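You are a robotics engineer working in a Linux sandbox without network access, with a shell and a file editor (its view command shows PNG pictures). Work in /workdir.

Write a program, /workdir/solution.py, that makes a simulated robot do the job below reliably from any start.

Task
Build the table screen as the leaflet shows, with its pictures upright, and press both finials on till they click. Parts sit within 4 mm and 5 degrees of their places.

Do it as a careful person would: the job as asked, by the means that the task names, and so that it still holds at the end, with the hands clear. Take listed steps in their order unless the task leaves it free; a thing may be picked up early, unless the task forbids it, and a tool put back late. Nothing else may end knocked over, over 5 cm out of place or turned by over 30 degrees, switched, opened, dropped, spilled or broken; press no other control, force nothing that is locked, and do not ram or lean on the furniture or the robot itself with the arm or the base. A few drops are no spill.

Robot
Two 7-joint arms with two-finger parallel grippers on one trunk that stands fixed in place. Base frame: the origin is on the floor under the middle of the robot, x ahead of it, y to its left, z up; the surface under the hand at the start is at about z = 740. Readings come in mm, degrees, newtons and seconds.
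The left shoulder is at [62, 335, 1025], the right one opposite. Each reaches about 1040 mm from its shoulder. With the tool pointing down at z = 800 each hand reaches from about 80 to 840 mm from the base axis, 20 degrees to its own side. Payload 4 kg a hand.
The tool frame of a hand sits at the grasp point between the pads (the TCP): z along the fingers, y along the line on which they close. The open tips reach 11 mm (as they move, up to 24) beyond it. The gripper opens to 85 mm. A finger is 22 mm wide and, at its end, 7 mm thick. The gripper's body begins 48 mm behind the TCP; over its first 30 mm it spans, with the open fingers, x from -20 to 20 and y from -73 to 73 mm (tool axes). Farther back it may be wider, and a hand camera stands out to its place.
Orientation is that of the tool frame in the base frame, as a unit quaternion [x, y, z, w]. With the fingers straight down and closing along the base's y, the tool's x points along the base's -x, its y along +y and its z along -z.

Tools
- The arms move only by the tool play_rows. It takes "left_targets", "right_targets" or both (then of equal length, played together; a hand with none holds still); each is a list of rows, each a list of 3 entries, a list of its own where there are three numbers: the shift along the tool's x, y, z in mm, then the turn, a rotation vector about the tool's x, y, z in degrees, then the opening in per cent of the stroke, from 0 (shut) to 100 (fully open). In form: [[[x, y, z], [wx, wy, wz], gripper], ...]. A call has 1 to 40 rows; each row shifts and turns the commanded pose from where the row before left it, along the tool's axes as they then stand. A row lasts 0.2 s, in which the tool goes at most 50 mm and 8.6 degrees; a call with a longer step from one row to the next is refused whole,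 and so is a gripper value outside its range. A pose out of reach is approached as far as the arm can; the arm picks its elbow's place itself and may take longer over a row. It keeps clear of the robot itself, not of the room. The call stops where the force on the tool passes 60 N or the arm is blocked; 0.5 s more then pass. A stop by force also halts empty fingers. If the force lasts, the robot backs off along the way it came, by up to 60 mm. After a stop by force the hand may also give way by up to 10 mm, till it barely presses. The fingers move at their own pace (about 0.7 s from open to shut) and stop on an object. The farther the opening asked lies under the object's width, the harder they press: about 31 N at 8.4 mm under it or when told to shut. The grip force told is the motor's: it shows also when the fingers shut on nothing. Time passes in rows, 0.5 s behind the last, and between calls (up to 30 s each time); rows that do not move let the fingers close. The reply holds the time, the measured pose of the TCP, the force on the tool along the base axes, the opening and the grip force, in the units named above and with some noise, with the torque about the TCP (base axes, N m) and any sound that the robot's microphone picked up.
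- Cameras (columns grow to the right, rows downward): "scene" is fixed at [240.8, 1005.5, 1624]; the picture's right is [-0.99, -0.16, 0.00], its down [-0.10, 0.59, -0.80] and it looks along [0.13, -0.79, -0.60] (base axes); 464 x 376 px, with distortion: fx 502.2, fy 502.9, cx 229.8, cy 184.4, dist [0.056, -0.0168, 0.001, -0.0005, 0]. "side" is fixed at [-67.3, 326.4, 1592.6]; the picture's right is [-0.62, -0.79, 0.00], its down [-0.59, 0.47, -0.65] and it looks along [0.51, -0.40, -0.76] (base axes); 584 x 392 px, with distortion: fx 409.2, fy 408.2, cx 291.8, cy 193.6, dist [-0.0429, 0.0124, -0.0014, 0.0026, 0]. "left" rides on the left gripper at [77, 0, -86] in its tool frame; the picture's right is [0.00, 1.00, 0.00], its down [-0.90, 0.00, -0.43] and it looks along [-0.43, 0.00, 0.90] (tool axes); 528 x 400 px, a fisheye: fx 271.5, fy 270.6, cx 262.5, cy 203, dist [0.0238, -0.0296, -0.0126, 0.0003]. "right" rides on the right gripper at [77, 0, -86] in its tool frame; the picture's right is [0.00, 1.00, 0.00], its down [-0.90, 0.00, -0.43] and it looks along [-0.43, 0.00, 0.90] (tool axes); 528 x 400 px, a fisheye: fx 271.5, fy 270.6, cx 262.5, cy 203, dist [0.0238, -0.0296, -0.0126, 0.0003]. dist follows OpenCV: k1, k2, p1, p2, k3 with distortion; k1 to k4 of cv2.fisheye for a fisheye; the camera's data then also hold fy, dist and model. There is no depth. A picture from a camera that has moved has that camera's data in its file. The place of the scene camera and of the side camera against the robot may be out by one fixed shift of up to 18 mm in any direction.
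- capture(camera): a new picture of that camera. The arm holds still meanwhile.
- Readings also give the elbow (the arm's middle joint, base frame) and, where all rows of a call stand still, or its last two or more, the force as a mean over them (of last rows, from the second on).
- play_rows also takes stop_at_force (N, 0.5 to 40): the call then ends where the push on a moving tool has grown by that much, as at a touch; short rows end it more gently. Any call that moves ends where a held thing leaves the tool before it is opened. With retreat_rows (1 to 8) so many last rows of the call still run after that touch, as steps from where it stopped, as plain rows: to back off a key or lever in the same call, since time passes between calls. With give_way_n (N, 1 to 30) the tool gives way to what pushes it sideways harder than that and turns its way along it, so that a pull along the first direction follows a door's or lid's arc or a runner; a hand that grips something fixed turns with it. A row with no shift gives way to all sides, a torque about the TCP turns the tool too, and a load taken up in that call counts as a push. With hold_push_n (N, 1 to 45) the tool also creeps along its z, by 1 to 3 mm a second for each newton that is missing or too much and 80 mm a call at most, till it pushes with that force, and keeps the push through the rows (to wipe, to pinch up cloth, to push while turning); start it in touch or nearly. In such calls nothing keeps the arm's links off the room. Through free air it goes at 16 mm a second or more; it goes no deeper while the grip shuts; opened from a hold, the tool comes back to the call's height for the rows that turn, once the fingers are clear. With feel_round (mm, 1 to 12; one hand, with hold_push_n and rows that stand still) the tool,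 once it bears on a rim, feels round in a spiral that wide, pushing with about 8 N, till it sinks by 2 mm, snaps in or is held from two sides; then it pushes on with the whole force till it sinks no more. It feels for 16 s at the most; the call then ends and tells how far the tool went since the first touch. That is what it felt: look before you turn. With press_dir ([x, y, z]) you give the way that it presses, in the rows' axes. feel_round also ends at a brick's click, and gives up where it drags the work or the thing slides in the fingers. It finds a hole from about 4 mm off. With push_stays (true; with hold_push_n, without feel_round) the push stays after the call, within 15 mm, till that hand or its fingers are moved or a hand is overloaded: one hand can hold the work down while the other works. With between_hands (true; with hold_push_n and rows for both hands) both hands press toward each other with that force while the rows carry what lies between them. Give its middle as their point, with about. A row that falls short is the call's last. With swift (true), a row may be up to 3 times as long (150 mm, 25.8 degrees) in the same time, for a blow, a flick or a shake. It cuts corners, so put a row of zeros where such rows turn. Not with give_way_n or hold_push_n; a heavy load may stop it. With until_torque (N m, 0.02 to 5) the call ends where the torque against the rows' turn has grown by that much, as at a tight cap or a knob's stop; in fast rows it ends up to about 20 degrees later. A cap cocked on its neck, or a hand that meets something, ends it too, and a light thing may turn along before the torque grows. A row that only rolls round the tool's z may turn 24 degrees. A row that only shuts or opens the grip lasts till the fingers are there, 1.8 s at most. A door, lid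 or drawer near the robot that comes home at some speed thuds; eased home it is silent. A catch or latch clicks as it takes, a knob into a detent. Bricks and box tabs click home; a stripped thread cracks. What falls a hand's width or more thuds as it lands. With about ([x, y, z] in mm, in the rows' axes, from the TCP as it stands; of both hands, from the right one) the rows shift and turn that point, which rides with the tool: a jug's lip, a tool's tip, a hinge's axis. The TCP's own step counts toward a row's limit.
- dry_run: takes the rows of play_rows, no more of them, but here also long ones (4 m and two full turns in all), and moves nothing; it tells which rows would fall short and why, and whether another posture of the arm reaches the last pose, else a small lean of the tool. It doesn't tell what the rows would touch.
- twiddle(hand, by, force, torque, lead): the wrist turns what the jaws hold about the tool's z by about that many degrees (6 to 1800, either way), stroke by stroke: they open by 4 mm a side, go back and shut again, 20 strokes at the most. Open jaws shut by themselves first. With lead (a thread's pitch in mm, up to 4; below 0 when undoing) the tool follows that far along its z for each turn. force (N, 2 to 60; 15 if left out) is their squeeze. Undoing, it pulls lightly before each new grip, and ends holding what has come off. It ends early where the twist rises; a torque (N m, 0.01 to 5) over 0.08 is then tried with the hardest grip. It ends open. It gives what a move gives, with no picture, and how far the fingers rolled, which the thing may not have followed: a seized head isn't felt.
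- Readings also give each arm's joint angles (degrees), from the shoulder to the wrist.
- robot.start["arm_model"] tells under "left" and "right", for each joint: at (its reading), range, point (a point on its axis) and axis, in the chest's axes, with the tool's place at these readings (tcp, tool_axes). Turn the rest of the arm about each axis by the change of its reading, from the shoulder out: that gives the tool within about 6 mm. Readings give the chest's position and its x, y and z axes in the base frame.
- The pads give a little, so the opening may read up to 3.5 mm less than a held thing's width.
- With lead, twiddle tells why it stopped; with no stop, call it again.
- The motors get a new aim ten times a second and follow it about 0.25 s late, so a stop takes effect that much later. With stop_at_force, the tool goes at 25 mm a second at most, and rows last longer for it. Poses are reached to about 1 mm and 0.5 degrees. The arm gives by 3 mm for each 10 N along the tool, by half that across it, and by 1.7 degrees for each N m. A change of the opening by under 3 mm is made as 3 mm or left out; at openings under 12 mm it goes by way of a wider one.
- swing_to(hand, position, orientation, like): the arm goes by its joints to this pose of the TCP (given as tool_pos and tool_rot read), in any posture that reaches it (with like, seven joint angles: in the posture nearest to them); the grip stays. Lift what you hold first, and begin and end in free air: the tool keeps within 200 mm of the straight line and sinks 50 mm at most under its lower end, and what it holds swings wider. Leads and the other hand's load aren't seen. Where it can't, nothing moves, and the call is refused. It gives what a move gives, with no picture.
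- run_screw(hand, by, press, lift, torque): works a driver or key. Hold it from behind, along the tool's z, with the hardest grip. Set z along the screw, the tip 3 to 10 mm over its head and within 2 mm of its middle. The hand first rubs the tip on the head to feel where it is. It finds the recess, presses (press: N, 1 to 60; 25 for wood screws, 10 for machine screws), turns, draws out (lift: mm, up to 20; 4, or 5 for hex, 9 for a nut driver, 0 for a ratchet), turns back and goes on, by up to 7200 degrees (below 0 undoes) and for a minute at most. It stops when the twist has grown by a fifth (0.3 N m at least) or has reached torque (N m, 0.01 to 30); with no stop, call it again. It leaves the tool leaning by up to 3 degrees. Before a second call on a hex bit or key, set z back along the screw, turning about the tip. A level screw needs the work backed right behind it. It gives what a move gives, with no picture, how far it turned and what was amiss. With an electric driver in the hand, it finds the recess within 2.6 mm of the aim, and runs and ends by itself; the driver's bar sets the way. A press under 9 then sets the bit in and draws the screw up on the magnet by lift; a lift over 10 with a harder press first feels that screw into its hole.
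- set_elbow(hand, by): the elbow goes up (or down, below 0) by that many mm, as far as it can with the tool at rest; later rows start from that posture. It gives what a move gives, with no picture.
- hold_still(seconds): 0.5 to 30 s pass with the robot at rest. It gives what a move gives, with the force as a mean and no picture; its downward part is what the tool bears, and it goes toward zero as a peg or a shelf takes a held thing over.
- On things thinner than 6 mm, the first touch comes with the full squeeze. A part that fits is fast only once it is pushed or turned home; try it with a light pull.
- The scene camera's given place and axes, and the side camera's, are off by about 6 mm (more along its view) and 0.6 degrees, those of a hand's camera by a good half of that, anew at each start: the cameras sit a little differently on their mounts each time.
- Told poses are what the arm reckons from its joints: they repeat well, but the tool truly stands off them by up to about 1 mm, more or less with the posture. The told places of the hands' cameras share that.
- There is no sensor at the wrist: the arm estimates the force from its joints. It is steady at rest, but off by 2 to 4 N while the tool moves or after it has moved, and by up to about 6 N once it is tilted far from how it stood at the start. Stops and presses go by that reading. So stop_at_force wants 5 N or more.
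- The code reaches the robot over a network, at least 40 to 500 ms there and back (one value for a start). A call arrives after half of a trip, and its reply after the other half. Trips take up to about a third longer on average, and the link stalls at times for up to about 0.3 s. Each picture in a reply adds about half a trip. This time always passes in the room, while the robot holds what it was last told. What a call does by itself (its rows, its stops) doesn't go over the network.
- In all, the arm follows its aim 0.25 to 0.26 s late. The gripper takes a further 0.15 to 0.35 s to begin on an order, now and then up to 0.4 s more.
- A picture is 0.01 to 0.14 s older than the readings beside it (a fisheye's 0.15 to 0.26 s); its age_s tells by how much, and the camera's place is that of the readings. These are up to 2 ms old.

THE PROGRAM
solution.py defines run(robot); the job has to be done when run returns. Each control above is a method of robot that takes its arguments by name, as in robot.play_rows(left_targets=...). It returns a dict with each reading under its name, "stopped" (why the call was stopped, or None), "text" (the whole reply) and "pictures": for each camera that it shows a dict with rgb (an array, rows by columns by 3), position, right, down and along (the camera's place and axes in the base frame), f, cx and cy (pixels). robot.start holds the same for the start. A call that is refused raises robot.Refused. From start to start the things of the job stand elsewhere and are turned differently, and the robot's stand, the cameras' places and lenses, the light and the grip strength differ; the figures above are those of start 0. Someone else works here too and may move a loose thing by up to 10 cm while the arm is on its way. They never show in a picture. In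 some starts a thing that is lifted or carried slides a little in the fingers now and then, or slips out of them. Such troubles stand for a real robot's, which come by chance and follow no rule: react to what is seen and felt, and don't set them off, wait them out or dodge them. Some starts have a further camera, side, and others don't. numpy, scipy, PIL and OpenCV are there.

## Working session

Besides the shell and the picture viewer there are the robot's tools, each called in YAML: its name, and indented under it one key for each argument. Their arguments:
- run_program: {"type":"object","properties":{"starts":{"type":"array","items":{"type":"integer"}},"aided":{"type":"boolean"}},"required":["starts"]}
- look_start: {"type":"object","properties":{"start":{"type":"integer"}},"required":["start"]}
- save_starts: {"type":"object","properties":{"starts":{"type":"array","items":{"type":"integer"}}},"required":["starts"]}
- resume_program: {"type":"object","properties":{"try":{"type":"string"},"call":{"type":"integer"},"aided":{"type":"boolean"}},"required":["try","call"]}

Start 0 reads:
time_s: 0.0
left_tool_pos: [541.4, 48.1, 1110.0]
left_tool_rot: [0.0, 1.0, 0.0, 0.0]
left_ft_force: [0.0, 0.0, 0.0]
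left_moment: [0.0, 0.0, 0.0]
left_gripper_width: 85.1
left_grip_force: 0.0
left_joint angles: [26.4, 36.6, -10.0, 43.5, 6.1, 100.2, 146.6]
left_elbow: [287.0, 224.1, 1362.9]
right_tool_pos: [443.9, -312.5, 1077.3]
right_tool_rot: [-0.003, 1.0, -0.002, 0.0]
right_ft_force: [0.0, 0.0, 0.0]
right_moment: [0.0, 0.0, 0.0]
right_gripper_width: 85.1
right_grip_force: 0.0
right_joint angles: [-49.2, 33.2, -87.6, 87.8, 33.3, 90.6, 142.7]
right_elbow: [198.0, -508.0, 1379.9]
chest position: [0.0, 0.0, 1024.8]
chest axes: [[1.0, 0.0004, 0.0], [-0.0004, 1.0, 0.0], [0.0, 0.0, 1.0]]
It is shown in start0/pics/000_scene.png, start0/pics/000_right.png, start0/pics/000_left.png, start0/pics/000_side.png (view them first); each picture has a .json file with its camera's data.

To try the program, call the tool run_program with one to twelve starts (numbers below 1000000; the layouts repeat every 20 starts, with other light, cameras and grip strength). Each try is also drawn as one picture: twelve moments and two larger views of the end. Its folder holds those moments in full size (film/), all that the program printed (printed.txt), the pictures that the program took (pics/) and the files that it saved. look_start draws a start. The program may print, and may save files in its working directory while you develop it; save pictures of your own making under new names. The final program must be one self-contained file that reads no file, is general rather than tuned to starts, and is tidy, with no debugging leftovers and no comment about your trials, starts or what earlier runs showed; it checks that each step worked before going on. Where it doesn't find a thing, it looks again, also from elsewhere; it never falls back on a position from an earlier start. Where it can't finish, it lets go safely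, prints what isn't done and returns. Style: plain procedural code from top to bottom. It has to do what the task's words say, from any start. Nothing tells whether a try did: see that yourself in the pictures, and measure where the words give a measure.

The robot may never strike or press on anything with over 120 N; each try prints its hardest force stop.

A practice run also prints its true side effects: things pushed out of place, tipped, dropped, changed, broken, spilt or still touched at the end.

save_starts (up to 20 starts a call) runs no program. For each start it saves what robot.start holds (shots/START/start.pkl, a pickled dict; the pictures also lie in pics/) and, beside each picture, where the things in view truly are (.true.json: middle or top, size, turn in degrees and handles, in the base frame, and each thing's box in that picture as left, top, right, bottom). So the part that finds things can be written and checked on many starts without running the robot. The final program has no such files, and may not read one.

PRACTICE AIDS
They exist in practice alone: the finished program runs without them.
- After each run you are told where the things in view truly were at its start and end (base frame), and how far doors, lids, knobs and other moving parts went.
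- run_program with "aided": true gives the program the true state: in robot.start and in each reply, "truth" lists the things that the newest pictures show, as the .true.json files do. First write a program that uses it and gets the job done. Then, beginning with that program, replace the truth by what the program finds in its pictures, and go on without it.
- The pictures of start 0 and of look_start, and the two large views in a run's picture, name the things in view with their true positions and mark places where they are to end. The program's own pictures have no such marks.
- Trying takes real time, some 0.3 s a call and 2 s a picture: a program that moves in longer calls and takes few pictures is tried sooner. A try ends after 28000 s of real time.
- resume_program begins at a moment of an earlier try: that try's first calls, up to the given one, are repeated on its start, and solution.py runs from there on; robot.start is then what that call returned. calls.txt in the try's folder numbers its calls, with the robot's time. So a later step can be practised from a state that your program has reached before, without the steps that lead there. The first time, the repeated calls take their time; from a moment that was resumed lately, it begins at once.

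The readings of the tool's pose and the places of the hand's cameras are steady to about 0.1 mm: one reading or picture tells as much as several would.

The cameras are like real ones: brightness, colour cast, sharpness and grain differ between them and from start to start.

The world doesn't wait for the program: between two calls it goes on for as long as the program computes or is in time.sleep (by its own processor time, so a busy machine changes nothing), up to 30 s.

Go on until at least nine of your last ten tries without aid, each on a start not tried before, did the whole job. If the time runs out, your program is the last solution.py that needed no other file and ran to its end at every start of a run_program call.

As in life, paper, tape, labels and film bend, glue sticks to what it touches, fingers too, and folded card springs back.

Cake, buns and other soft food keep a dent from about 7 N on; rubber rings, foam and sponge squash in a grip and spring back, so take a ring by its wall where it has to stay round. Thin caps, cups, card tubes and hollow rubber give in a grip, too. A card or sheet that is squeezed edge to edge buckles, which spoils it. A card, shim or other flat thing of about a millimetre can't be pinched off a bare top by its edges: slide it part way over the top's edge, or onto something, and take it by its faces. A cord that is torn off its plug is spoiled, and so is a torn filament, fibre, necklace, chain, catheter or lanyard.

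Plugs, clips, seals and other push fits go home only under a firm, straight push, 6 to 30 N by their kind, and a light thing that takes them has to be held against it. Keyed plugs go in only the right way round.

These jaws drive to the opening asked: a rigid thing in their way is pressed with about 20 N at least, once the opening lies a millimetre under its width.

```bash
cd /workdir; ls -laR . | head -50; for f in start0/pics/*.json; do echo $f; cat $f; echo; done; nproc; free -g; python3 -c "import cv2, scipy, numpy; print(cv2.__version__, scipy.__version__, numpy.__version__)"; pip list 2>/dev/null
```

```text
.:
total 16
drwxr-xr-x  4 agent agent 4096 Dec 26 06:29 .
drwxr-xr-x 22 root  root  4096 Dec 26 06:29 ..
drwxr-xr-x  2 agent agent 4096 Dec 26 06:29 pics
drwxr-xr-x  3 agent agent 4096 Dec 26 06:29 start0

./pics:
total 8
drwxr-xr-x 2 agent agent 4096 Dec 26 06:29 .
drwxr-xr-x 4 agent agent 4096 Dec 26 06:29 ..

./start0:
total 12
drwxr-xr-x 3 agent agent 4096 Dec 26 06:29 .
drwxr-xr-x 4 agent agent 4096 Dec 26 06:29 ..
drwxr-xr-x 2 agent agent 4096 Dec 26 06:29 pics

./start0/pics:
total 1276
drwxr-xr-x 2 agent agent   4096 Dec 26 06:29 .
drwxr-xr-x 3 agent agent   4096 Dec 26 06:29 ..
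-rw-r--r-- 1 agent agent    269 Jan  1  1970 000_left.json
-rw-r--r-- 1 agent agent 342663 Jan  1  1970 000_left.png
-rw-r--r-- 1 agent agent    272 Jan  1  1970 000_right.json
-rw-r--r-- 1 agent agent 293326 Jan  1  1970 000_right.png
-rw-r--r-- 1 agent agent    275 Jan  1  1970 000_scene.json
-rw-r--r-- 1 agent agent 256292 Jan  1  1970 000_scene.png
-rw-r--r-- 1 agent agent    273 Jan  1  1970 000_side.json
-rw-r--r-- 1 agent agent 382697 Jan  1  1970 000_side.png
start0/pics/000_left.json
{"position": [465.3, 47.8, 1194.7], "right": [-0.0003, 1.0, 0.0005], "down": [0.9023, 0.0001, 0.4313], "along": [0.4313, 0.0006, -0.9023], "f": 271.5, "cx": 262.5, "cy": 203.0, "fy": 270.6, "dist": [0.0238, -0.0296, -0.0126, 0.0003], "model": "fisheye", "age_s": 0.197}
start0/pics/000_right.json
{"position": [368.0, -313.1, 1163.2], "right": [-0.0054, 1.0, -0.0024], "down": [0.9026, 0.0059, 0.4304], "along": [0.4304, 0.0002, -0.9026], "f": 271.5, "cx": 262.5, "cy": 203.0, "fy": 270.6, "dist": [0.0238, -0.0296, -0.0126, 0.0003], "model": "fisheye", "age_s": 0.206}
start0/pics/000_scene.json
{"position": [240.8, 1005.5, 1624.0], "right": [-0.9865, -0.1639, 0.0], "down": [-0.0977, 0.5884, -0.8026], "along": [0.1315, -0.7918, -0.5965], "f": 502.2, "cx": 229.8, "cy": 184.4, "fy": 502.9, "dist": [0.056, -0.0168, 0.001, -0.0005, 0], "model": "radial", "age_s": 0.053}
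start0/pics/000_side.json
{"position": [-67.3, 326.4, 1592.6], "right": [-0.618, -0.7862, 0.0], "down": [-0.595, 0.4678, -0.6535], "along": [0.5138, -0.4039, -0.7569], "f": 409.2, "cx": 291.8, "cy": 193.6, "fy": 408.2, "dist": [-0.0429, 0.0124, -0.0014, 0.0026, 0], "model": "radial", "age_s": 0.08}
2
               total        used        free      shared  buff/cache   available
Mem:               3           0           3           0           0           3
Swap:              0           0           0
4.12.0 1.16.1 2.3.5
```

View /workdir/start0/pics/000_scene.png

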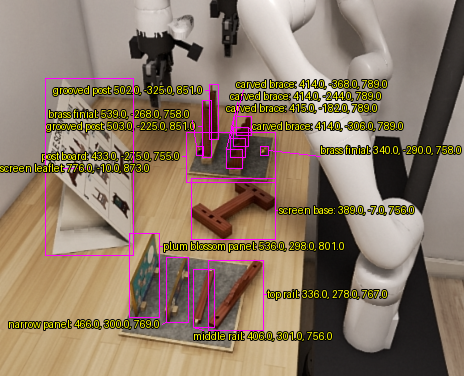

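View /workdir/start0/pics/000_right.png

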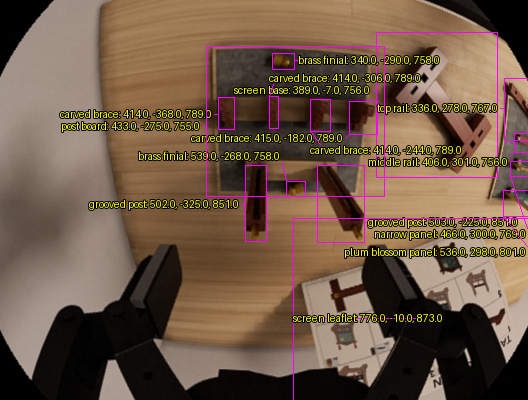

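View /workdir/start0/pics/000_left.png

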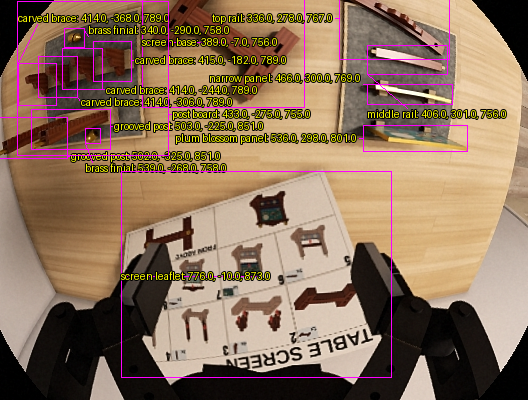

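View /workdir/start0/pics/000_side.png

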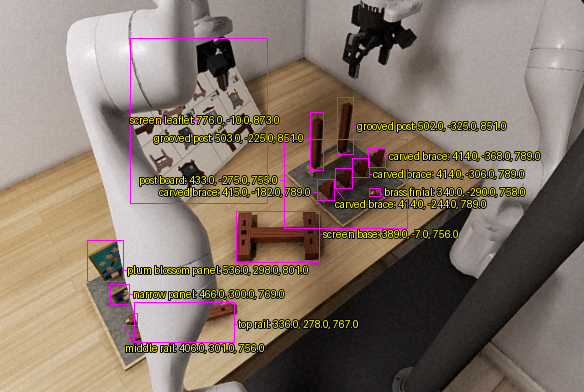

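save_starts:
  starts: [0,1,2,3,4,5,6,7,8,9,10,11,12,13,14,15,16,17,18,19]

```text
shots/0: start.pkl, pics/000_scene.true.json, pics/000_right.true.json, pics/000_left.true.json, pics/000_side.true.json
shots/1: start.pkl, pics/000_scene.true.json, pics/000_right.true.json, pics/000_left.true.json, pics/000_side.true.json
shots/2: start.pkl, pics/000_scene.true.json, pics/000_right.true.json, pics/000_left.true.json, pics/000_side.true.json
shots/3: start.pkl, pics/000_scene.true.json, pics/000_right.true.json, pics/000_left.true.json, pics/000_side.true.json
shots/4: start.pkl, pics/000_scene.true.json, pics/000_right.true.json, pics/000_left.true.json, pics/000_side.true.json
shots/5: start.pkl, pics/000_scene.true.json, pics/000_right.true.json, pics/000_left.true.json, pics/000_side.true.json
shots/6: start.pkl, pics/000_scene.true.json, pics/000_right.true.json, pics/000_left.true.json, pics/000_side.true.json
shots/7: start.pkl, pics/000_scene.true.json, pics/000_right.true.json, pics/000_left.true.json, pics/000_side.true.json
shots/8: start.pkl, pics/000_scene.true.json, pics/000_right.true.json, pics/000_left.true.json, pics/000_side.true.json
shots/9: start.pkl, pics/000_scene.true.json, pics/000_right.true.json, pics/000_left.true.json, pics/000_side.true.json
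shots/10: start.pkl, pics/000_scene.true.json, pics/000_right.true.json, pics/000_left.true.json, pics/000_side.true.json
shots/11: start.pkl, pics/000_scene.true.json, pics/000_right.true.json, pics/000_left.true.json, pics/000_side.true.json
shots/12: start.pkl, pics/000_scene.true.json, pics/000_right.true.json, pics/000_left.true.json, pics/000_side.true.json
shots/13: start.pkl, pics/000_scene.true.json, pics/000_right.true.json, pics/000_left.true.json, pics/000_side.true.json
shots/14: start.pkl, pics/000_scene.true.json, pics/000_right.true.json, pics/000_left.true.json, pics/000_side.true.json
shots/15: start.pkl, pics/000_scene.true.json, pics/000_right.true.json, pics/000_left.true.json, pics/000_side.true.json
shots/16: start.pkl, pics/000_scene.true.json, pics/000_right.true.json, pics/000_left.true.json, pics/000_side.true.json
shots/17: start.pkl, pics/000_scene.true.json, pics/000_right.true.json, pics/000_left.true.json, pics/000_side.true.json
shots/18: start.pkl, pics/000_scene.true.json, pics/000_right.true.json, pics/000_left.true.json, pics/000_side.true.json
shots/19: start.pkl, pics/000_scene.true.json, pics/000_right.true.json, pics/000_left.true.json, pics/000_side.true.json
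```

```bash
cd /workdir; ls shots/0/pics shots/1/pics; cat shots/0/pics/000_scene.true.json; echo; python3 -c "
import pickle
s=pickle.load(open('shots/0/start.pkl','rb'))
for k,v in s.items():
    if k=='pictures':
        for c,p in v.items(): print(c,{a:(b if a!='rgb' else b.shape) for a,b in p.items()})
    else: print(k,':',v)
"
```

```text
shots/0/pics:
000_left.json
000_left.png
000_left.true.json
000_right.json
000_right.png
000_right.true.json
000_scene.json
000_scene.png
000_scene.true.json
000_side.json
000_side.png
000_side.true.json

shots/1/pics:
000_left.json
000_left.png
000_left.true.json
000_right.json
000_right.png
000_right.true.json
000_scene.json
000_scene.png
000_scene.true.json
000_side.json
000_side.png
000_side.true.json
{"time_s": 0.0, "things": [{"name": "screen base", "centre": [389.0, -7.0, 756.0], "size": [192.0, 124.0, 33.0], "yaw": -127.0, "tilt": 0, "foot_top_z": [740.0, 773.0], "box": [191, 178, 275, 239]}, {"name": "carved brace", "centre": [415.0, -182.0, 789.0], "size": [10.0, 45.0, 77.0], "yaw": -90.0, "tilt": 0, "foot_top_z": [751.0, 828.0], "box": [226, 149, 242, 168]}, {"name": "carved brace", "centre": [414.0, -244.0, 789.0], "size": [10.0, 45.0, 77.0], "yaw": -90.0, "tilt": 0, "foot_top_z": [751.0, 828.0], "box": [230, 138, 245, 157]}, {"name": "carved brace", "centre": [414.0, -306.0, 789.0], "size": [10.0, 45.0, 77.0], "yaw": -90.0, "tilt": 0, "foot_top_z": [751.0, 828.0], "box": [233, 127, 248, 146]}, {"name": "carved brace", "centre": [414.0, -368.0, 789.0], "size": [10.0, 45.0, 77.0], "yaw": -90.0, "tilt": 0, "foot_top_z": [751.0, 828.0], "box": [236, 116, 251, 135]}, {"name": "grooved post", "centre": [503.0, -225.0, 851.0], "size": [20.0, 20.0, 203.0], "yaw": 180.0, "tilt": 0, "foot_top_z": [750.0, 953.0], "box": [202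, 100, 211, 157]}, {"name": "grooved post", "centre": [502.0, -325.0, 851.0], "size": [20.0, 20.0, 203.0], "yaw": 180.0, "tilt": 0, "foot_top_z": [750.0, 953.0], "box": [209, 84, 218, 139]}, {"name": "narrow panel", "centre": [466.0, 300.0, 769.0], "size": [152.0, 6.0, 40.0], "yaw": -91.0, "tilt": 0, "foot_top_z": [749.0, 789.0], "box": [166, 257, 188, 322]}, {"name": "middle rail", "centre": [406.0, 301.0, 756.0], "size": [152.0, 17.0, 14.0], "yaw": -91.0, "tilt": 0, "foot_top_z": [749.0, 763.0], "box": [193, 269, 214, 327]}, {"name": "plum blossom panel", "centre": [536.0, 298.0, 801.0], "size": [152.0, 6.0, 104.0], "yaw": -91.0, "tilt": 0, "foot_top_z": [749.0, 853.0], "box": [129, 233, 159, 317]}, {"name": "top rail", "centre": [336.0, 278.0, 767.0], "size": [206.0, 22.0, 36.0], "yaw": 69.0, "tilt": 0, "foot_top_z": [749.0, 785.0], "box": [208, 260, 263, 330]}, {"name": "brass finial", "centre": [340.0, -290.0, 758.0], "size": [18.0, 18.0, 29.0], "yaw": 74.0, "tilt": 90, "foot_top_z": [749.0, 767.0], "box": [260, 146, 268, 155]}, {"name": "brass finial", "centre": [539.0, -268.0, 758.0], "size": [18.0, 18.0, 29.0], "yaw": -62.0, "tilt": 90, "foot_top_z": [749.0, 767.0], "box": [196, 146, 203, 155]}, {"name": "post board", "centre": [433.0, -275.0, 755.0], "size": [240.0, 240.0, 30.0], "yaw": -90.0, "tilt": 0, "foot_top_z": [740.0, 770.0], "box": [186, 132, 275, 182]}, {"name": "screen leaflet", "centre": [776.0, -10.0, 873.0], "size": [420.0, 193.0, 265.0], "yaw": -71.0, "tilt": 0, "foot_top_z": [740.0, 1005.0], "box": [45, 78, 133, 255]}]}
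stopped : None
text : time_s: 0.0
left_tool_pos: [541.4, 48.1, 1110.0]
left_tool_rot: [0.0, 1.0, 0.0, 0.0]
left_ft_force: [0.0, 0.0, 0.0]
left_moment: [0.0, 0.0, 0.0]
left_gripper_width: 85.1
left_grip_force: 0.0
left_joint angles: [26.4, 36.6, -10.0, 43.5, 6.1, 100.2, 146.6]
left_elbow: [287.0, 224.1, 1362.9]
right_tool_pos: [443.9, -312.5, 1077.3]
right_tool_rot: [-0.003, 1.0, -0.002, 0.0]
right_ft_force: [0.0, 0.0, 0.0]
right_moment: [0.0, 0.0, 0.0]
right_gripper_width: 85.1
right_grip_force: 0.0
right_joint angles: [-49.2, 33.2, -87.6, 87.8, 33.3, 90.6, 142.7]
right_elbow: [198.0, -508.0, 1379.9]
chest position: [0.0, 0.0, 1024.8]
chest axes: [[1.0, 0.0004, 0.0], [-0.0004, 1.0, 0.0], [0.0, 0.0, 1.0]]
time_s : 0.0
left_tool_pos : [541.4, 48.1, 1110.0]
left_tool_rot : [0.0, 1.0, 0.0, 0.0]
left_ft_force : [0.0, 0.0, 0.0]
left_moment : [0.0, 0.0, 0.0]
left_gripper_width : 85.1
left_grip_force : 0.0
left_joint angles : [26.4, 36.6, -10.0, 43.5, 6.1, 100.2, 146.6]
left_elbow : [287.0, 224.1, 1362.9]
right_tool_pos : [443.9, -312.5, 1077.3]
right_tool_rot : [-0.003, 1.0, -0.002, 0.0]
right_ft_force : [0.0, 0.0, 0.0]
right_moment : [0.0, 0.0, 0.0]
right_gripper_width : 85.1
right_grip_force : 0.0
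right_joint angles : [-49.2, 33.2, -87.6, 87.8, 33.3, 90.6, 142.7]
right_elbow : [198.0, -508.0, 1379.9]
chest position : [0.0, 0.0, 1024.8]
chest axes : [[1.0, 0.0004, 0.0], [-0.0004, 1.0, 0.0], [0.0, 0.0, 1.0]]
scene {'position': array([ 240.8, 1005.5, 1624. ]), 'right': array([-0.9865, -0.1639,  0.    ]), 'down': array([-0.0977,  0.5884, -0.8026]), 'along': array([ 0.1315, -0.7918, -0.5965]), 'f': 502.2, 'cx': 229.8, 'cy': 184.4, 'fy': 502.9, 'dist': array([ 0.056 , -0.0168,  0.001 , -0.0005,  0.    ]), 'model': 'radial', 'age_s': 0.053, 'rgb': (376, 464, 3)}
right {'position': array([ 368. , -313.1, 1163.2]), 'right': array([-0.0054,  1.    , -0.0024]), 'down': array([0.9026, 0.0059, 0.4304]), 'along': array([ 4.304e-01,  2.000e-04, -9.026e-01]), 'f': 271.5, 'cx': 262.5, 'cy': 203.0, 'fy': 270.6, 'dist': array([ 0.0238, -0.0296, -0.0126,  0.0003]), 'model': 'fisheye', 'age_s': 0.206, 'rgb': (400, 528, 3)}
left {'position': array([ 465.3,   47.8, 1194.7]), 'right': array([-3.e-04,  1.e+00,  5.e-04]), 'down': array([9.023e-01, 1.000e-04, 4.313e-01]), 'along': array([ 4.313e-01,  6.000e-04, -9.023e-01]), 'f': 271.5, 'cx': 262.5, 'cy': 203.0, 'fy': 270.6, 'dist': array([ 0.0238, -0.0296, -0.0126,  0.0003]), 'model': 'fisheye', 'age_s': 0.197, 'rgb': (400, 528, 3)}
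side {'position': array([ -67.3,  326.4, 1592.6]), 'right': array([-0.618 , -0.7862,  0.    ]), 'down': array([-0.595 ,  0.4678, -0.6535]), 'along': array([ 0.5138, -0.4039, -0.7569]), 'f': 409.2, 'cx': 291.8, 'cy': 193.6, 'fy': 408.2, 'dist': array([-0.0429,  0.0124, -0.0014,  0.0026,  0.    ]), 'model': 'radial', 'age_s': 0.08, 'rgb': (392, 584, 3)}
arm_model : {'left': {'at': [26.38, 36.65, -10.05, 43.51, 6.08, 100.17, 146.6], 'range': [[-175.0, 175.0], [-126.0, 126.0], [-175.0, 175.0], [2.0, 145.0], [-175.0, 175.0], [-117.0, 117.0], [-175.0, 175.0]], 'point': [[60.0, 330.0, -128.4], [62.4, 334.8, 0.0], [177.7, 284.7, 168.8], [286.6, 223.7, 338.2], [454.3, 105.6, 375.8], [541.3, 48.1, 394.6], [541.3, 47.9, 227.1]], 'axis': [[0.0, 0.0, -1.0], [0.4443, 0.8959, 0.0], [0.5348, -0.2652, 0.8023], [0.5629, 0.82, -0.1041], [0.8218, -0.5416, 0.1772], [0.5503, 0.835, 0.0001], [0.0005, -0.0002, -1.0]], 'slides': [False, False, False, False, False, False, False], 'tcp': [541.3, 47.9, 85.1], 'tool_axes': [[-1.0, -0.0002, -0.0005], [-0.0002, 1.0, -0.0002], [0.0005, -0.0002, -1.0]]}, 'right': {'at': [-49.22, 33.18, -87.59, 87.82, 33.27, 90.64, 142.72], 'range': [[-175.0, 175.0], [-126.0, 126.0], [-175.0, 175.0], [2.0, 145.0], [-175.0, 175.0], [-117.0, 117.0], [-175.0, 175.0]], 'point': [[60.0, -330.0, -128.4], [55.9, -333.5, 0.0], [126.3, -424.8, 176.1], [198.2, -507.8, 355.7], [360.1, -376.5, 361.0], [444.0, -311.8, 361.9], [443.8, -312.2, 194.5]], 'axis': [[0.0, 0.0, 1.0], [0.7572, 0.6531, 0.0], [-0.3574, 0.4144, -0.837], [-0.5143, 0.6607, 0.5467], [-0.7926, -0.6097, -0.0088], [-0.6097, 0.7927, -0.0021], [0.0006, 0.0032, 1.0]], 'slides': [False, False, False, False, False, False, False], 'tcp': [443.7, -312.6, 52.4], 'tool_axes': [[-1.0, -0.005, 0.0006], [-0.005, 1.0, -0.0032], [-0.0006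, -0.0032, -1.0]]}}
```

```bash
cd /workdir; mkdir -p tools v; cat > tools/ls.py <<'E'
import json,pickle,glob
for i in range(20):
    s=pickle.load(open(f'shots/{i}/start.pkl','rb'))
    th={}
    for f in glob.glob(f'shots/{i}/pics/*.true.json'):
        for t in json.load(open(f))['things']:
            th[(t['name'],tuple(t['centre']))]=t
    print('==',i,list(s['pictures']),s['left_tool_pos'],s['right_tool_pos'],s['chest position'])
    if i<4:
      for k in sorted(th):
        t=th[k]; print('  ',t['name'],t['centre'],t['size'],t['yaw'],t['tilt'],t['foot_top_z'])
E
python3 tools/ls.py
python3 -c "
from PIL import Image
ims=[Image.open(f'shots/{i}/pics/000_scene.png') for i in range(12)]
print([i.size for i in ims])
W=Image.new('RGB',(4*480,3*400))
for i,m in enumerate(ims): W.paste(m.resize((480,400)),((i%4)*480,(i//4)*400))
W.save('v/a.png')
"
```

```text
== 0 ['scene', 'right', 'left', 'side'] [541.4, 48.1, 1110.0] [443.9, -312.5, 1077.3] [0.0, 0.0, 1024.8]
   brass finial [340.0, -290.0, 758.0] [18.0, 18.0, 29.0] 74.0 90 [749.0, 767.0]
   brass finial [539.0, -268.0, 758.0] [18.0, 18.0, 29.0] -62.0 90 [749.0, 767.0]
   carved brace [414.0, -368.0, 789.0] [10.0, 45.0, 77.0] -90.0 0 [751.0, 828.0]
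   carved brace [414.0, -306.0, 789.0] [10.0, 45.0, 77.0] -90.0 0 [751.0, 828.0]
   carved brace [414.0, -244.0, 789.0] [10.0, 45.0, 77.0] -90.0 0 [751.0, 828.0]
   carved brace [415.0, -182.0, 789.0] [10.0, 45.0, 77.0] -90.0 0 [751.0, 828.0]
   grooved post [502.0, -325.0, 851.0] [20.0, 20.0, 203.0] 180.0 0 [750.0, 953.0]
   grooved post [503.0, -225.0, 851.0] [20.0, 20.0, 203.0] 180.0 0 [750.0, 953.0]
   middle rail [406.0, 301.0, 756.0] [152.0, 17.0, 14.0] -91.0 0 [749.0, 763.0]
   narrow panel [466.0, 300.0, 769.0] [152.0, 6.0, 40.0] -91.0 0 [749.0, 789.0]
   plum blossom panel [536.0, 298.0, 801.0] [152.0, 6.0, 104.0] -91.0 0 [749.0, 853.0]
   post board [433.0, -275.0, 755.0] [240.0, 240.0, 30.0] -90.0 0 [740.0, 770.0]
   screen base [389.0, -7.0, 756.0] [192.0, 124.0, 33.0] -127.0 0 [740.0, 773.0]
   screen leaflet [776.0, -10.0, 873.0] [420.0, 193.0, 265.0] -71.0 0 [740.0, 1005.0]
   top rail [336.0, 278.0, 767.0] [206.0, 22.0, 36.0] 69.0 0 [749.0, 785.0]
== 1 ['scene', 'right', 'left', 'side'] [451.9, 84.8, 1097.4] [459.6, -289.7, 1079.3] [-0.0, -0.1, 1024.9]
   brass finial [350.0, -190.0, 758.0] [18.0, 18.0, 29.0] -109.0 90 [749.0, 767.0]
   brass finial [569.0, -290.0, 749.0] [18.0, 18.0, 29.0] -156.0 88 [737.0, 761.0]
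   carved brace [393.0, -382.0, 789.0] [10.0, 45.0, 77.0] -94.0 0 [751.0, 828.0]
   carved brace [398.0, -320.0, 789.0] [10.0, 45.0, 77.0] -94.0 0 [751.0, 828.0]
   carved brace [402.0, -259.0, 789.0] [10.0, 45.0, 77.0] -94.0 0 [751.0, 828.0]
   carved brace [406.0, -197.0, 789.0] [10.0, 45.0, 77.0] -94.0 0 [751.0, 828.0]
   grooved post [485.0, -346.0, 851.0] [20.0, 20.0, 203.0] 176.0 0 [750.0, 953.0]
   grooved post [492.0, -246.0, 851.0] [20.0, 20.0, 203.0] 176.0 0 [750.0, 953.0]
   middle rail [397.0, 373.0, 756.0] [152.0, 17.0, 14.0] -96.0 0 [749.0, 763.0]
   narrow panel [457.0, 366.0, 769.0] [152.0, 6.0, 40.0] -96.0 0 [749.0, 789.0]
   plum blossom panel [526.0, 359.0, 801.0] [152.0, 6.0, 104.0] -96.0 0 [749.0, 853.0]
   post board [418.0, -291.0, 755.0] [240.0, 240.0, 30.0] -94.0 0 [740.0, 770.0]
   screen base [329.0, 21.0, 756.0] [192.0, 124.0, 33.0] -33.0 0 [740.0, 773.0]
   screen leaflet [775.0, 25.0, 873.0] [420.0, 193.0, 265.0] -95.0 0 [740.0, 1005.0]
   top rail [320.0, 291.0, 767.0] [206.0, 22.0, 36.0] -85.0 0 [749.0, 785.0]
== 2 ['scene', 'right', 'left', 'side'] [525.8, 137.5, 1021.7] [437.5, -322.4, 1075.9] [0.0, 0.0, 1024.8]
   brass finial [481.0, -244.0, 758.0] [18.0, 18.0, 29.0] 160.0 90 [749.0, 767.0]
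   brass finial [482.0, -441.0, 758.0] [18.0, 18.0, 29.0] 104.0 90 [749.0, 767.0]
   carved brace [396.0, -416.0, 789.0] [10.0, 45.0, 77.0] -100.0 0 [751.0, 828.0]
   carved brace [407.0, -355.0, 789.0] [10.0, 45.0, 77.0] -100.0 0 [751.0, 828.0]
   carved brace [418.0, -294.0, 789.0] [10.0, 45.0, 77.0] -100.0 0 [751.0, 828.0]
   carved brace [428.0, -233.0, 789.0] [10.0, 45.0, 77.0] -100.0 0 [751.0, 828.0]
   grooved post [491.0, -389.0, 851.0] [20.0, 20.0, 203.0] 170.0 0 [750.0, 953.0]
   grooved post [508.0, -290.0, 851.0] [20.0, 20.0, 203.0] 170.0 0 [750.0, 953.0]
   middle rail [397.0, 369.0, 756.0] [152.0, 17.0, 14.0] 70.0 0 [749.0, 763.0]
   narrow panel [457.0, 332.0, 769.0] [152.0, 6.0, 40.0] -89.0 0 [749.0, 789.0]
   panel board [432.0, 332.0, 751.0] [240.0, 240.0, 23.0] -89.0 0 [740.0, 763.0]
   plum blossom panel [527.0, 333.0, 801.0] [152.0, 6.0, 104.0] -89.0 0 [749.0, 853.0]
   post board [431.0, -327.0, 755.0] [240.0, 240.0, 30.0] -100.0 0 [740.0, 770.0]
   screen base [336.0, 67.0, 756.0] [192.0, 124.0, 33.0] -164.0 0 [740.0, 773.0]
   screen leaflet [750.0, -67.0, 873.0] [420.0, 193.0, 265.0] -110.0 0 [740.0, 1005.0]
   top rail [332.0, 330.0, 767.0] [206.0, 22.0, 36.0] -89.0 0 [749.0, 785.0]
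== 3 ['scene', 'right', 'left', 'side'] [376.3, 17.9, 1115.6] [452.3, -302.0, 1080.7] [0.0, -0.1, 1024.9]
   brass finial [503.0, -408.0, 758.0] [18.0, 18.0, 29.0] -40.0 90 [749.0, 767.0]
   brass finial [593.0, -442.0, 758.0] [18.0, 18.0, 29.0] 13.0 90 [749.0, 767.0]
   carved brace [465.0, -439.0, 789.0] [10.0, 45.0, 77.0] -90.0 0 [751.0, 828.0]
   carved brace [465.0, -377.0, 789.0] [10.0, 45.0, 77.0] -90.0 0 [751.0, 828.0]
   carved brace [465.0, -315.0, 789.0] [10.0, 45.0, 77.0] -90.0 0 [751.0, 828.0]
   carved brace [465.0, -253.0, 789.0] [10.0, 45.0, 77.0] -90.0 0 [751.0, 828.0]
   grooved post [554.0, -396.0, 851.0] [20.0, 20.0, 203.0] 180.0 0 [750.0, 953.0]
   grooved post [554.0, -296.0, 851.0] [20.0, 20.0, 203.0] 180.0 0 [750.0, 953.0]
   middle rail [484.0, 292.0, 756.0] [152.0, 17.0, 14.0] 90.0 0 [749.0, 763.0]
   narrow panel [519.0, 370.0, 769.0] [152.0, 6.0, 40.0] -88.0 0 [749.0, 789.0]
   plum blossom panel [589.0, 373.0, 801.0] [152.0, 6.0, 104.0] -88.0 0 [749.0, 853.0]
   post board [484.0, -346.0, 755.0] [240.0, 240.0, 30.0] -90.0 0 [740.0, 770.0]
   screen base [377.0, 5.0, 756.0] [192.0, 124.0, 33.0] 61.0 0 [740.0, 773.0]
   top rail [361.0, 299.0, 765.0] [206.0, 22.0, 36.0] 67.0 8 [740.0, 790.0]
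== 4 ['scene', 'right', 'left', 'side'] [436.2, 144.2, 1074.3] [462.5, -286.4, 1036.8] [-0.1, -0.1, 1024.9]
== 5 ['scene', 'right', 'left', 'side'] [445.9, 109.9, 1113.6] [476.1, -365.2, 1077.7] [0.1, 0.1, 1024.7]
== 6 ['scene', 'right', 'left', 'side'] [444.8, 115.1, 1053.0] [561.6, -418.2, 1014.1] [0.1, 0.0, 1024.8]
== 7 ['scene', 'right', 'left', 'side'] [445.8, 111.9, 1107.7] [474.7, -264.9, 1083.8] [0.1, 0.1, 1024.9]
== 8 ['scene', 'right', 'left', 'side'] [505.3, 200.2, 1016.4] [506.2, -198.6, 1027.8] [0.0, 0.1, 1024.8]
== 9 ['scene', 'right', 'left', 'side'] [453.7, 74.7, 1031.1] [559.2, -452.8, 1008.9] [-0.0, 0.0, 1024.9]
== 10 ['scene', 'right', 'left', 'side'] [541.8, 41.7, 1070.1] [450.0, -436.6, 1105.9] [-0.1, 0.0, 1024.7]
== 11 ['scene', 'right', 'left', 'side'] [440.8, 131.3, 1090.0] [474.3, -264.8, 1041.4] [-0.1, -0.0, 1024.8]
== 12 ['scene', 'right', 'left', 'side'] [542.5, 29.3, 1070.1] [438.2, -321.1, 1093.5] [0.0, 0.0, 1024.9]
== 13 ['scene', 'right', 'left', 'side'] [439.8, 134.5, 1063.3] [457.0, -293.9, 1045.4] [0.1, 0.0, 1024.9]
== 14 ['scene', 'right', 'left', 'side'] [440.7, 131.5, 1080.2] [501.3, -349.2, 1035.5] [-0.1, 0.1, 1024.9]
== 15 ['scene', 'right', 'left', 'side'] [432.1, 157.3, 1057.0] [452.3, -300.9, 1079.7] [0.1, -0.1, 1025.0]
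== 16 ['scene', 'right', 'left', 'side'] [453.7, 75.6, 1047.3] [534.4, -344.9, 1014.3] [0.0, 0.0, 1025.0]
== 17 ['scene', 'right', 'left', 'side'] [445.2, 114.0, 1061.5] [409.1, -209.7, 1079.6] [0.2, 0.0, 1024.9]
== 18 ['scene', 'right', 'left', 'side'] [539.0, 69.3, 1095.8] [454.3, -359.6, 1033.0] [-0.2, 0.1, 1025.0]
== 19 ['scene', 'right', 'left', 'side'] [376.3, -0.1, 1013.8] [440.6, -445.5, 1105.1] [0.0, -0.1, 1024.8]
[(464, 376), (464, 376), (464, 376), (464, 376), (464, 376), (464, 376), (464, 376), (464, 376), (464, 376), (464, 376), (464, 376), (464, 376)]
```

View /workdir/v/a.png

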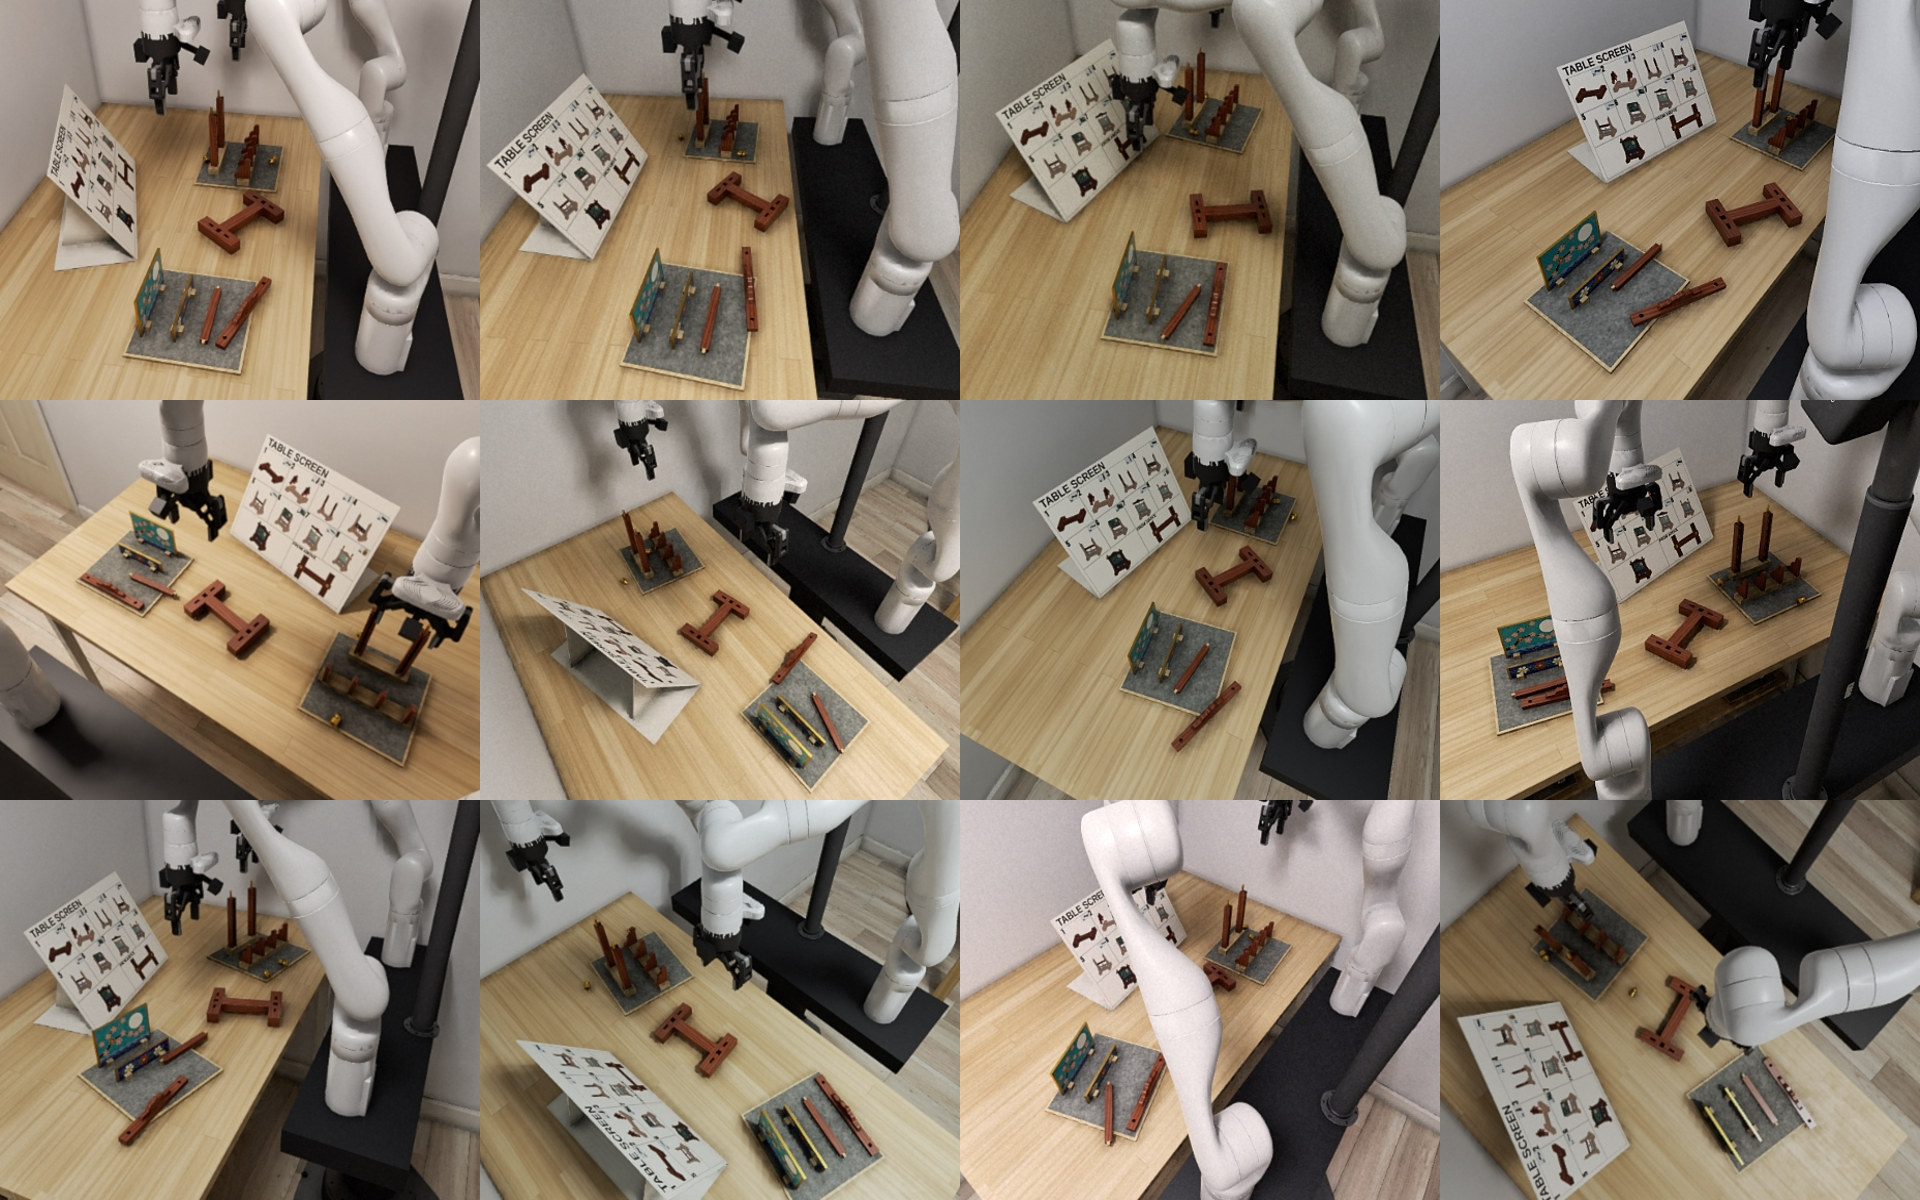

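```bash
cd /workdir; cat > tools/ls.py <<'E'
import json,pickle,glob,collections
D=collections.defaultdict(list)
for i in range(20):
    th={}
    for f in glob.glob(f'shots/{i}/pics/*.true.json'):
        for t in json.load(open(f))['things']:
            th[(t['name'],tuple(t['centre']))]=t
    for k in sorted(th):
        t=th[k]; D[t['name']].append((i,[int(c) for c in t['centre']],int(t['yaw']),t['tilt']))
for n in D:
    if n in('carved brace','grooved post','narrow panel'): continue
    print(n); print('  ',' '.join(f"{i}:{c[0]},{c[1]},{c[2]}/{y}/{t}" for i,c,y,t in D[n]))
E
python3 tools/ls.py
```

```text
brass finial
   0:340,-290,758/74/90 0:539,-268,758/-62/90 1:350,-190,758/-109/90 1:569,-290,749/-156/88 2:481,-244,758/160/90 2:482,-441,758/104/90 3:503,-408,758/-40/90 3:593,-442,758/13/90 4:385,-249,758/-8/90 4:619,-214,751/-37/125 5:515,-379,758/146/90 5:648,-315,749/-168/89 6:311,-292,749/76/90 6:389,-326,758/121/89 7:376,-362,758/-86/90 7:559,-211,758/-28/90 8:371,-149,758/161/90 8:397,-69,758/-31/90 9:368,-427,749/79/88 9:603,-344,749/153/89 10:454,-408,758/-15/90 10:504,-445,758/-148/90 11:495,-94,749/-67/88 11:601,-336,758/81/90 12:411,-426,749/118/88 12:444,-208,758/165/90 13:317,-175,749/-116/90 13:521,-185,758/109/90 14:452,-376,758/-80/90 14:594,-405,749/-122/89 15:336,-119,749/-127/88 15:459,-224,758/67/90 16:481,-421,758/-38/90 16:694,-327,758/-45/90 17:365,-350,758/-144/90 17:367,-146,758/-59/90 18:648,-283,758/102/90 18:675,-130,749/-122/88 19:348,-235,749/-53/90 19:568,-281,758/102/90
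middle rail
   0:406,301,756/-91/0 1:397,373,756/-96/0 2:397,369,756/70/0 3:484,292,756/90/0 4:456,330,756/-84/0 5:450,422,756/71/0 6:391,336,756/-98/0 7:456,356,756/-100/0 8:460,326,756/71/0 9:449,405,756/-106/0 10:370,361,756/138/0 11:456,345,756/-101/0 12:511,289,756/-91/0 13:511,484,756/163/0 14:481,425,756/137/0 15:423,371,756/-111/0 16:555,358,756/-81/0 17:433,360,756/93/0 18:493,342,756/-107/0 19:507,150,755/167/18
plum blossom panel
   0:536,298,801/-91/0 1:526,359,801/-96/0 2:527,333,801/-89/0 3:589,373,801/-88/0 4:575,417,801/-88/0 5:579,384,801/-86/0 6:524,335,801/-83/0 7:584,333,801/-100/0 8:586,391,801/-109/0 9:574,369,801/-106/0 10:520,330,801/-69/0 11:584,320,801/-101/0 12:641,287,801/-91/0 13:533,371,801/-109/0 14:635,356,801/-88/0 15:534,392,801/-112/0 16:683,379,801/-81/0 17:589,418,801/-91/0 18:617,304,801/-107/0 19:591,278,801/-87/0
post board
   0:433,-275,755/-90/0 1:418,-291,755/-94/0 2:431,-327,755/-100/0 3:484,-346,755/-90/0 4:490,-280,755/-88/0 5:492,-335,755/-97/0 6:445,-270,755/-90/0 7:495,-320,755/-90/0 8:470,-194,755/-106/0 9:452,-274,755/-99/0 10:425,-346,755/-85/0 11:486,-277,755/-84/0 12:545,-320,755/-90/0 13:445,-271,755/-94/0 14:545,-270,755/-90/0 15:423,-289,755/-95/0 16:586,-321,755/-92/0 17:463,-229,755/-84/0 18:540,-282,755/-95/0 19:472,-393,755/-88/0
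screen base
   0:389,-7,756/-127/0 1:329,21,756/-33/0 2:336,67,756/-164/0 3:377,5,756/61/0 4:479,102,756/-102/0 5:498,9,756/15/0 6:404,25,756/56/0 7:438,-20,756/-63/0 8:389,111,756/16/0 9:503,25,756/-83/0 10:443,-91,756/-101/0 11:464,44,756/15/0 12:454,5,756/-30/0 13:442,96,756/-39/0 14:525,57,756/49/0 15:453,18,756/-49/0 16:528,-31,756/-76/0 17:383,30,756/174/0 18:442,5,756/9/0 19:387,-110,756/121/0
screen leaflet
   0:776,-10,873/-71/0 1:775,25,873/-95/0 2:750,-67,873/-110/0 4:796,44,873/-103/0 6:766,27,873/-104/0 7:794,-97,873/-72/0 8:806,157,873/-85/0 9:771,96,873/-86/0 10:723,-55,873/-84/0 12:809,-40,873/-97/0 13:778,90,873/-83/0 15:743,60,873/-83/0 17:770,118,873/-92/0 18:868,28,873/-98/0
top rail
   0:336,278,767/69/0 1:320,291,767/-85/0 2:332,330,767/-89/0 3:361,299,765/67/8 4:381,411,767/-88/0 5:385,242,765/12/19 6:310,422,767/-112/0 7:411,319,767/-104/0 8:423,523,767/-98/0 9:387,424,767/-106/0 10:337,261,767/-69/0 11:389,390,767/-101/0 12:382,231,751/97/90 13:314,456,764/-123/10 14:544,226,765/-168/16 15:313,417,767/-117/0 16:464,420,767/-72/0 17:332,299,749/-94/104 18:424,394,767/44/0 19:396,268,767/-87/0
panel board
   2:432,332,751/-89/0 4:481,414,751/-88/0 6:430,324,751/-83/0 7:491,350,751/-100/0 8:497,422,751/-109/0 9:483,395,751/-106/0 10:431,296,751/-69/0 11:491,338,751/-101/0 12:546,288,751/-91/0 13:444,402,751/-109/0 14:540,354,751/-88/0 15:446,428,751/-112/0 16:590,364,751/-81/0 17:494,419,751/-91/0 18:527,332,751/-107/0 19:496,273,751/-87/0
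```

look_start:
  start: 4

```text
time_s: 0.0
left_tool_pos: [436.2, 144.2, 1074.3]
left_tool_rot: [0.0, 1.0, 0.0, 0.001]
left_ft_force: [0.0, 0.0, 0.0]
left_moment: [0.0, 0.0, 0.0]
left_gripper_width: 85.1
left_grip_force: 0.1
left_joint angles: [8.6, 16.7, -24.2, 83.0, 6.9, 81.7, 147.2]
left_elbow: [178.2, 318.1, 1429.0]
right_tool_pos: [462.5, -286.4, 1036.8]
right_tool_rot: [-0.002, 1.0, 0.0, -0.001]
right_ft_force: [0.0, 0.0, 0.0]
right_moment: [0.0, 0.0, 0.0]
right_gripper_width: 85.1
right_grip_force: 0.1
right_joint angles: [-41.0, 32.5, -76.7, 90.3, 31.8, 82.8, 142.3]
right_elbow: [219.9, -483.0, 1382.7]
chest position: [-0.1, -0.1, 1024.9]
chest axes: [[1.0, 0.0004, 0.0], [-0.0004, 1.0, 0.0], [0.0, 0.0, 1.0]]
pictures: runs/002_start4/pics/000_scene.png, runs/002_start4/pics/000_right.png, runs/002_start4/pics/000_left.png, runs/002_start4/pics/000_side.png
```

```bash
cd /workdir; python3 -c "
from PIL import Image
W=Image.new('RGB',(1760,1200))
for i,c in enumerate(['scene','side','left','right']):
    m=Image.open(f'runs/002_start4/pics/000_{c}.png'); W.paste(m.resize((int(m.width*1.5),int(m.height*1.5)),Image.LANCZOS),((i%2)*880,(i//2)*600))
W.save('v/a.png')
"
```

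```text
(no output)
```

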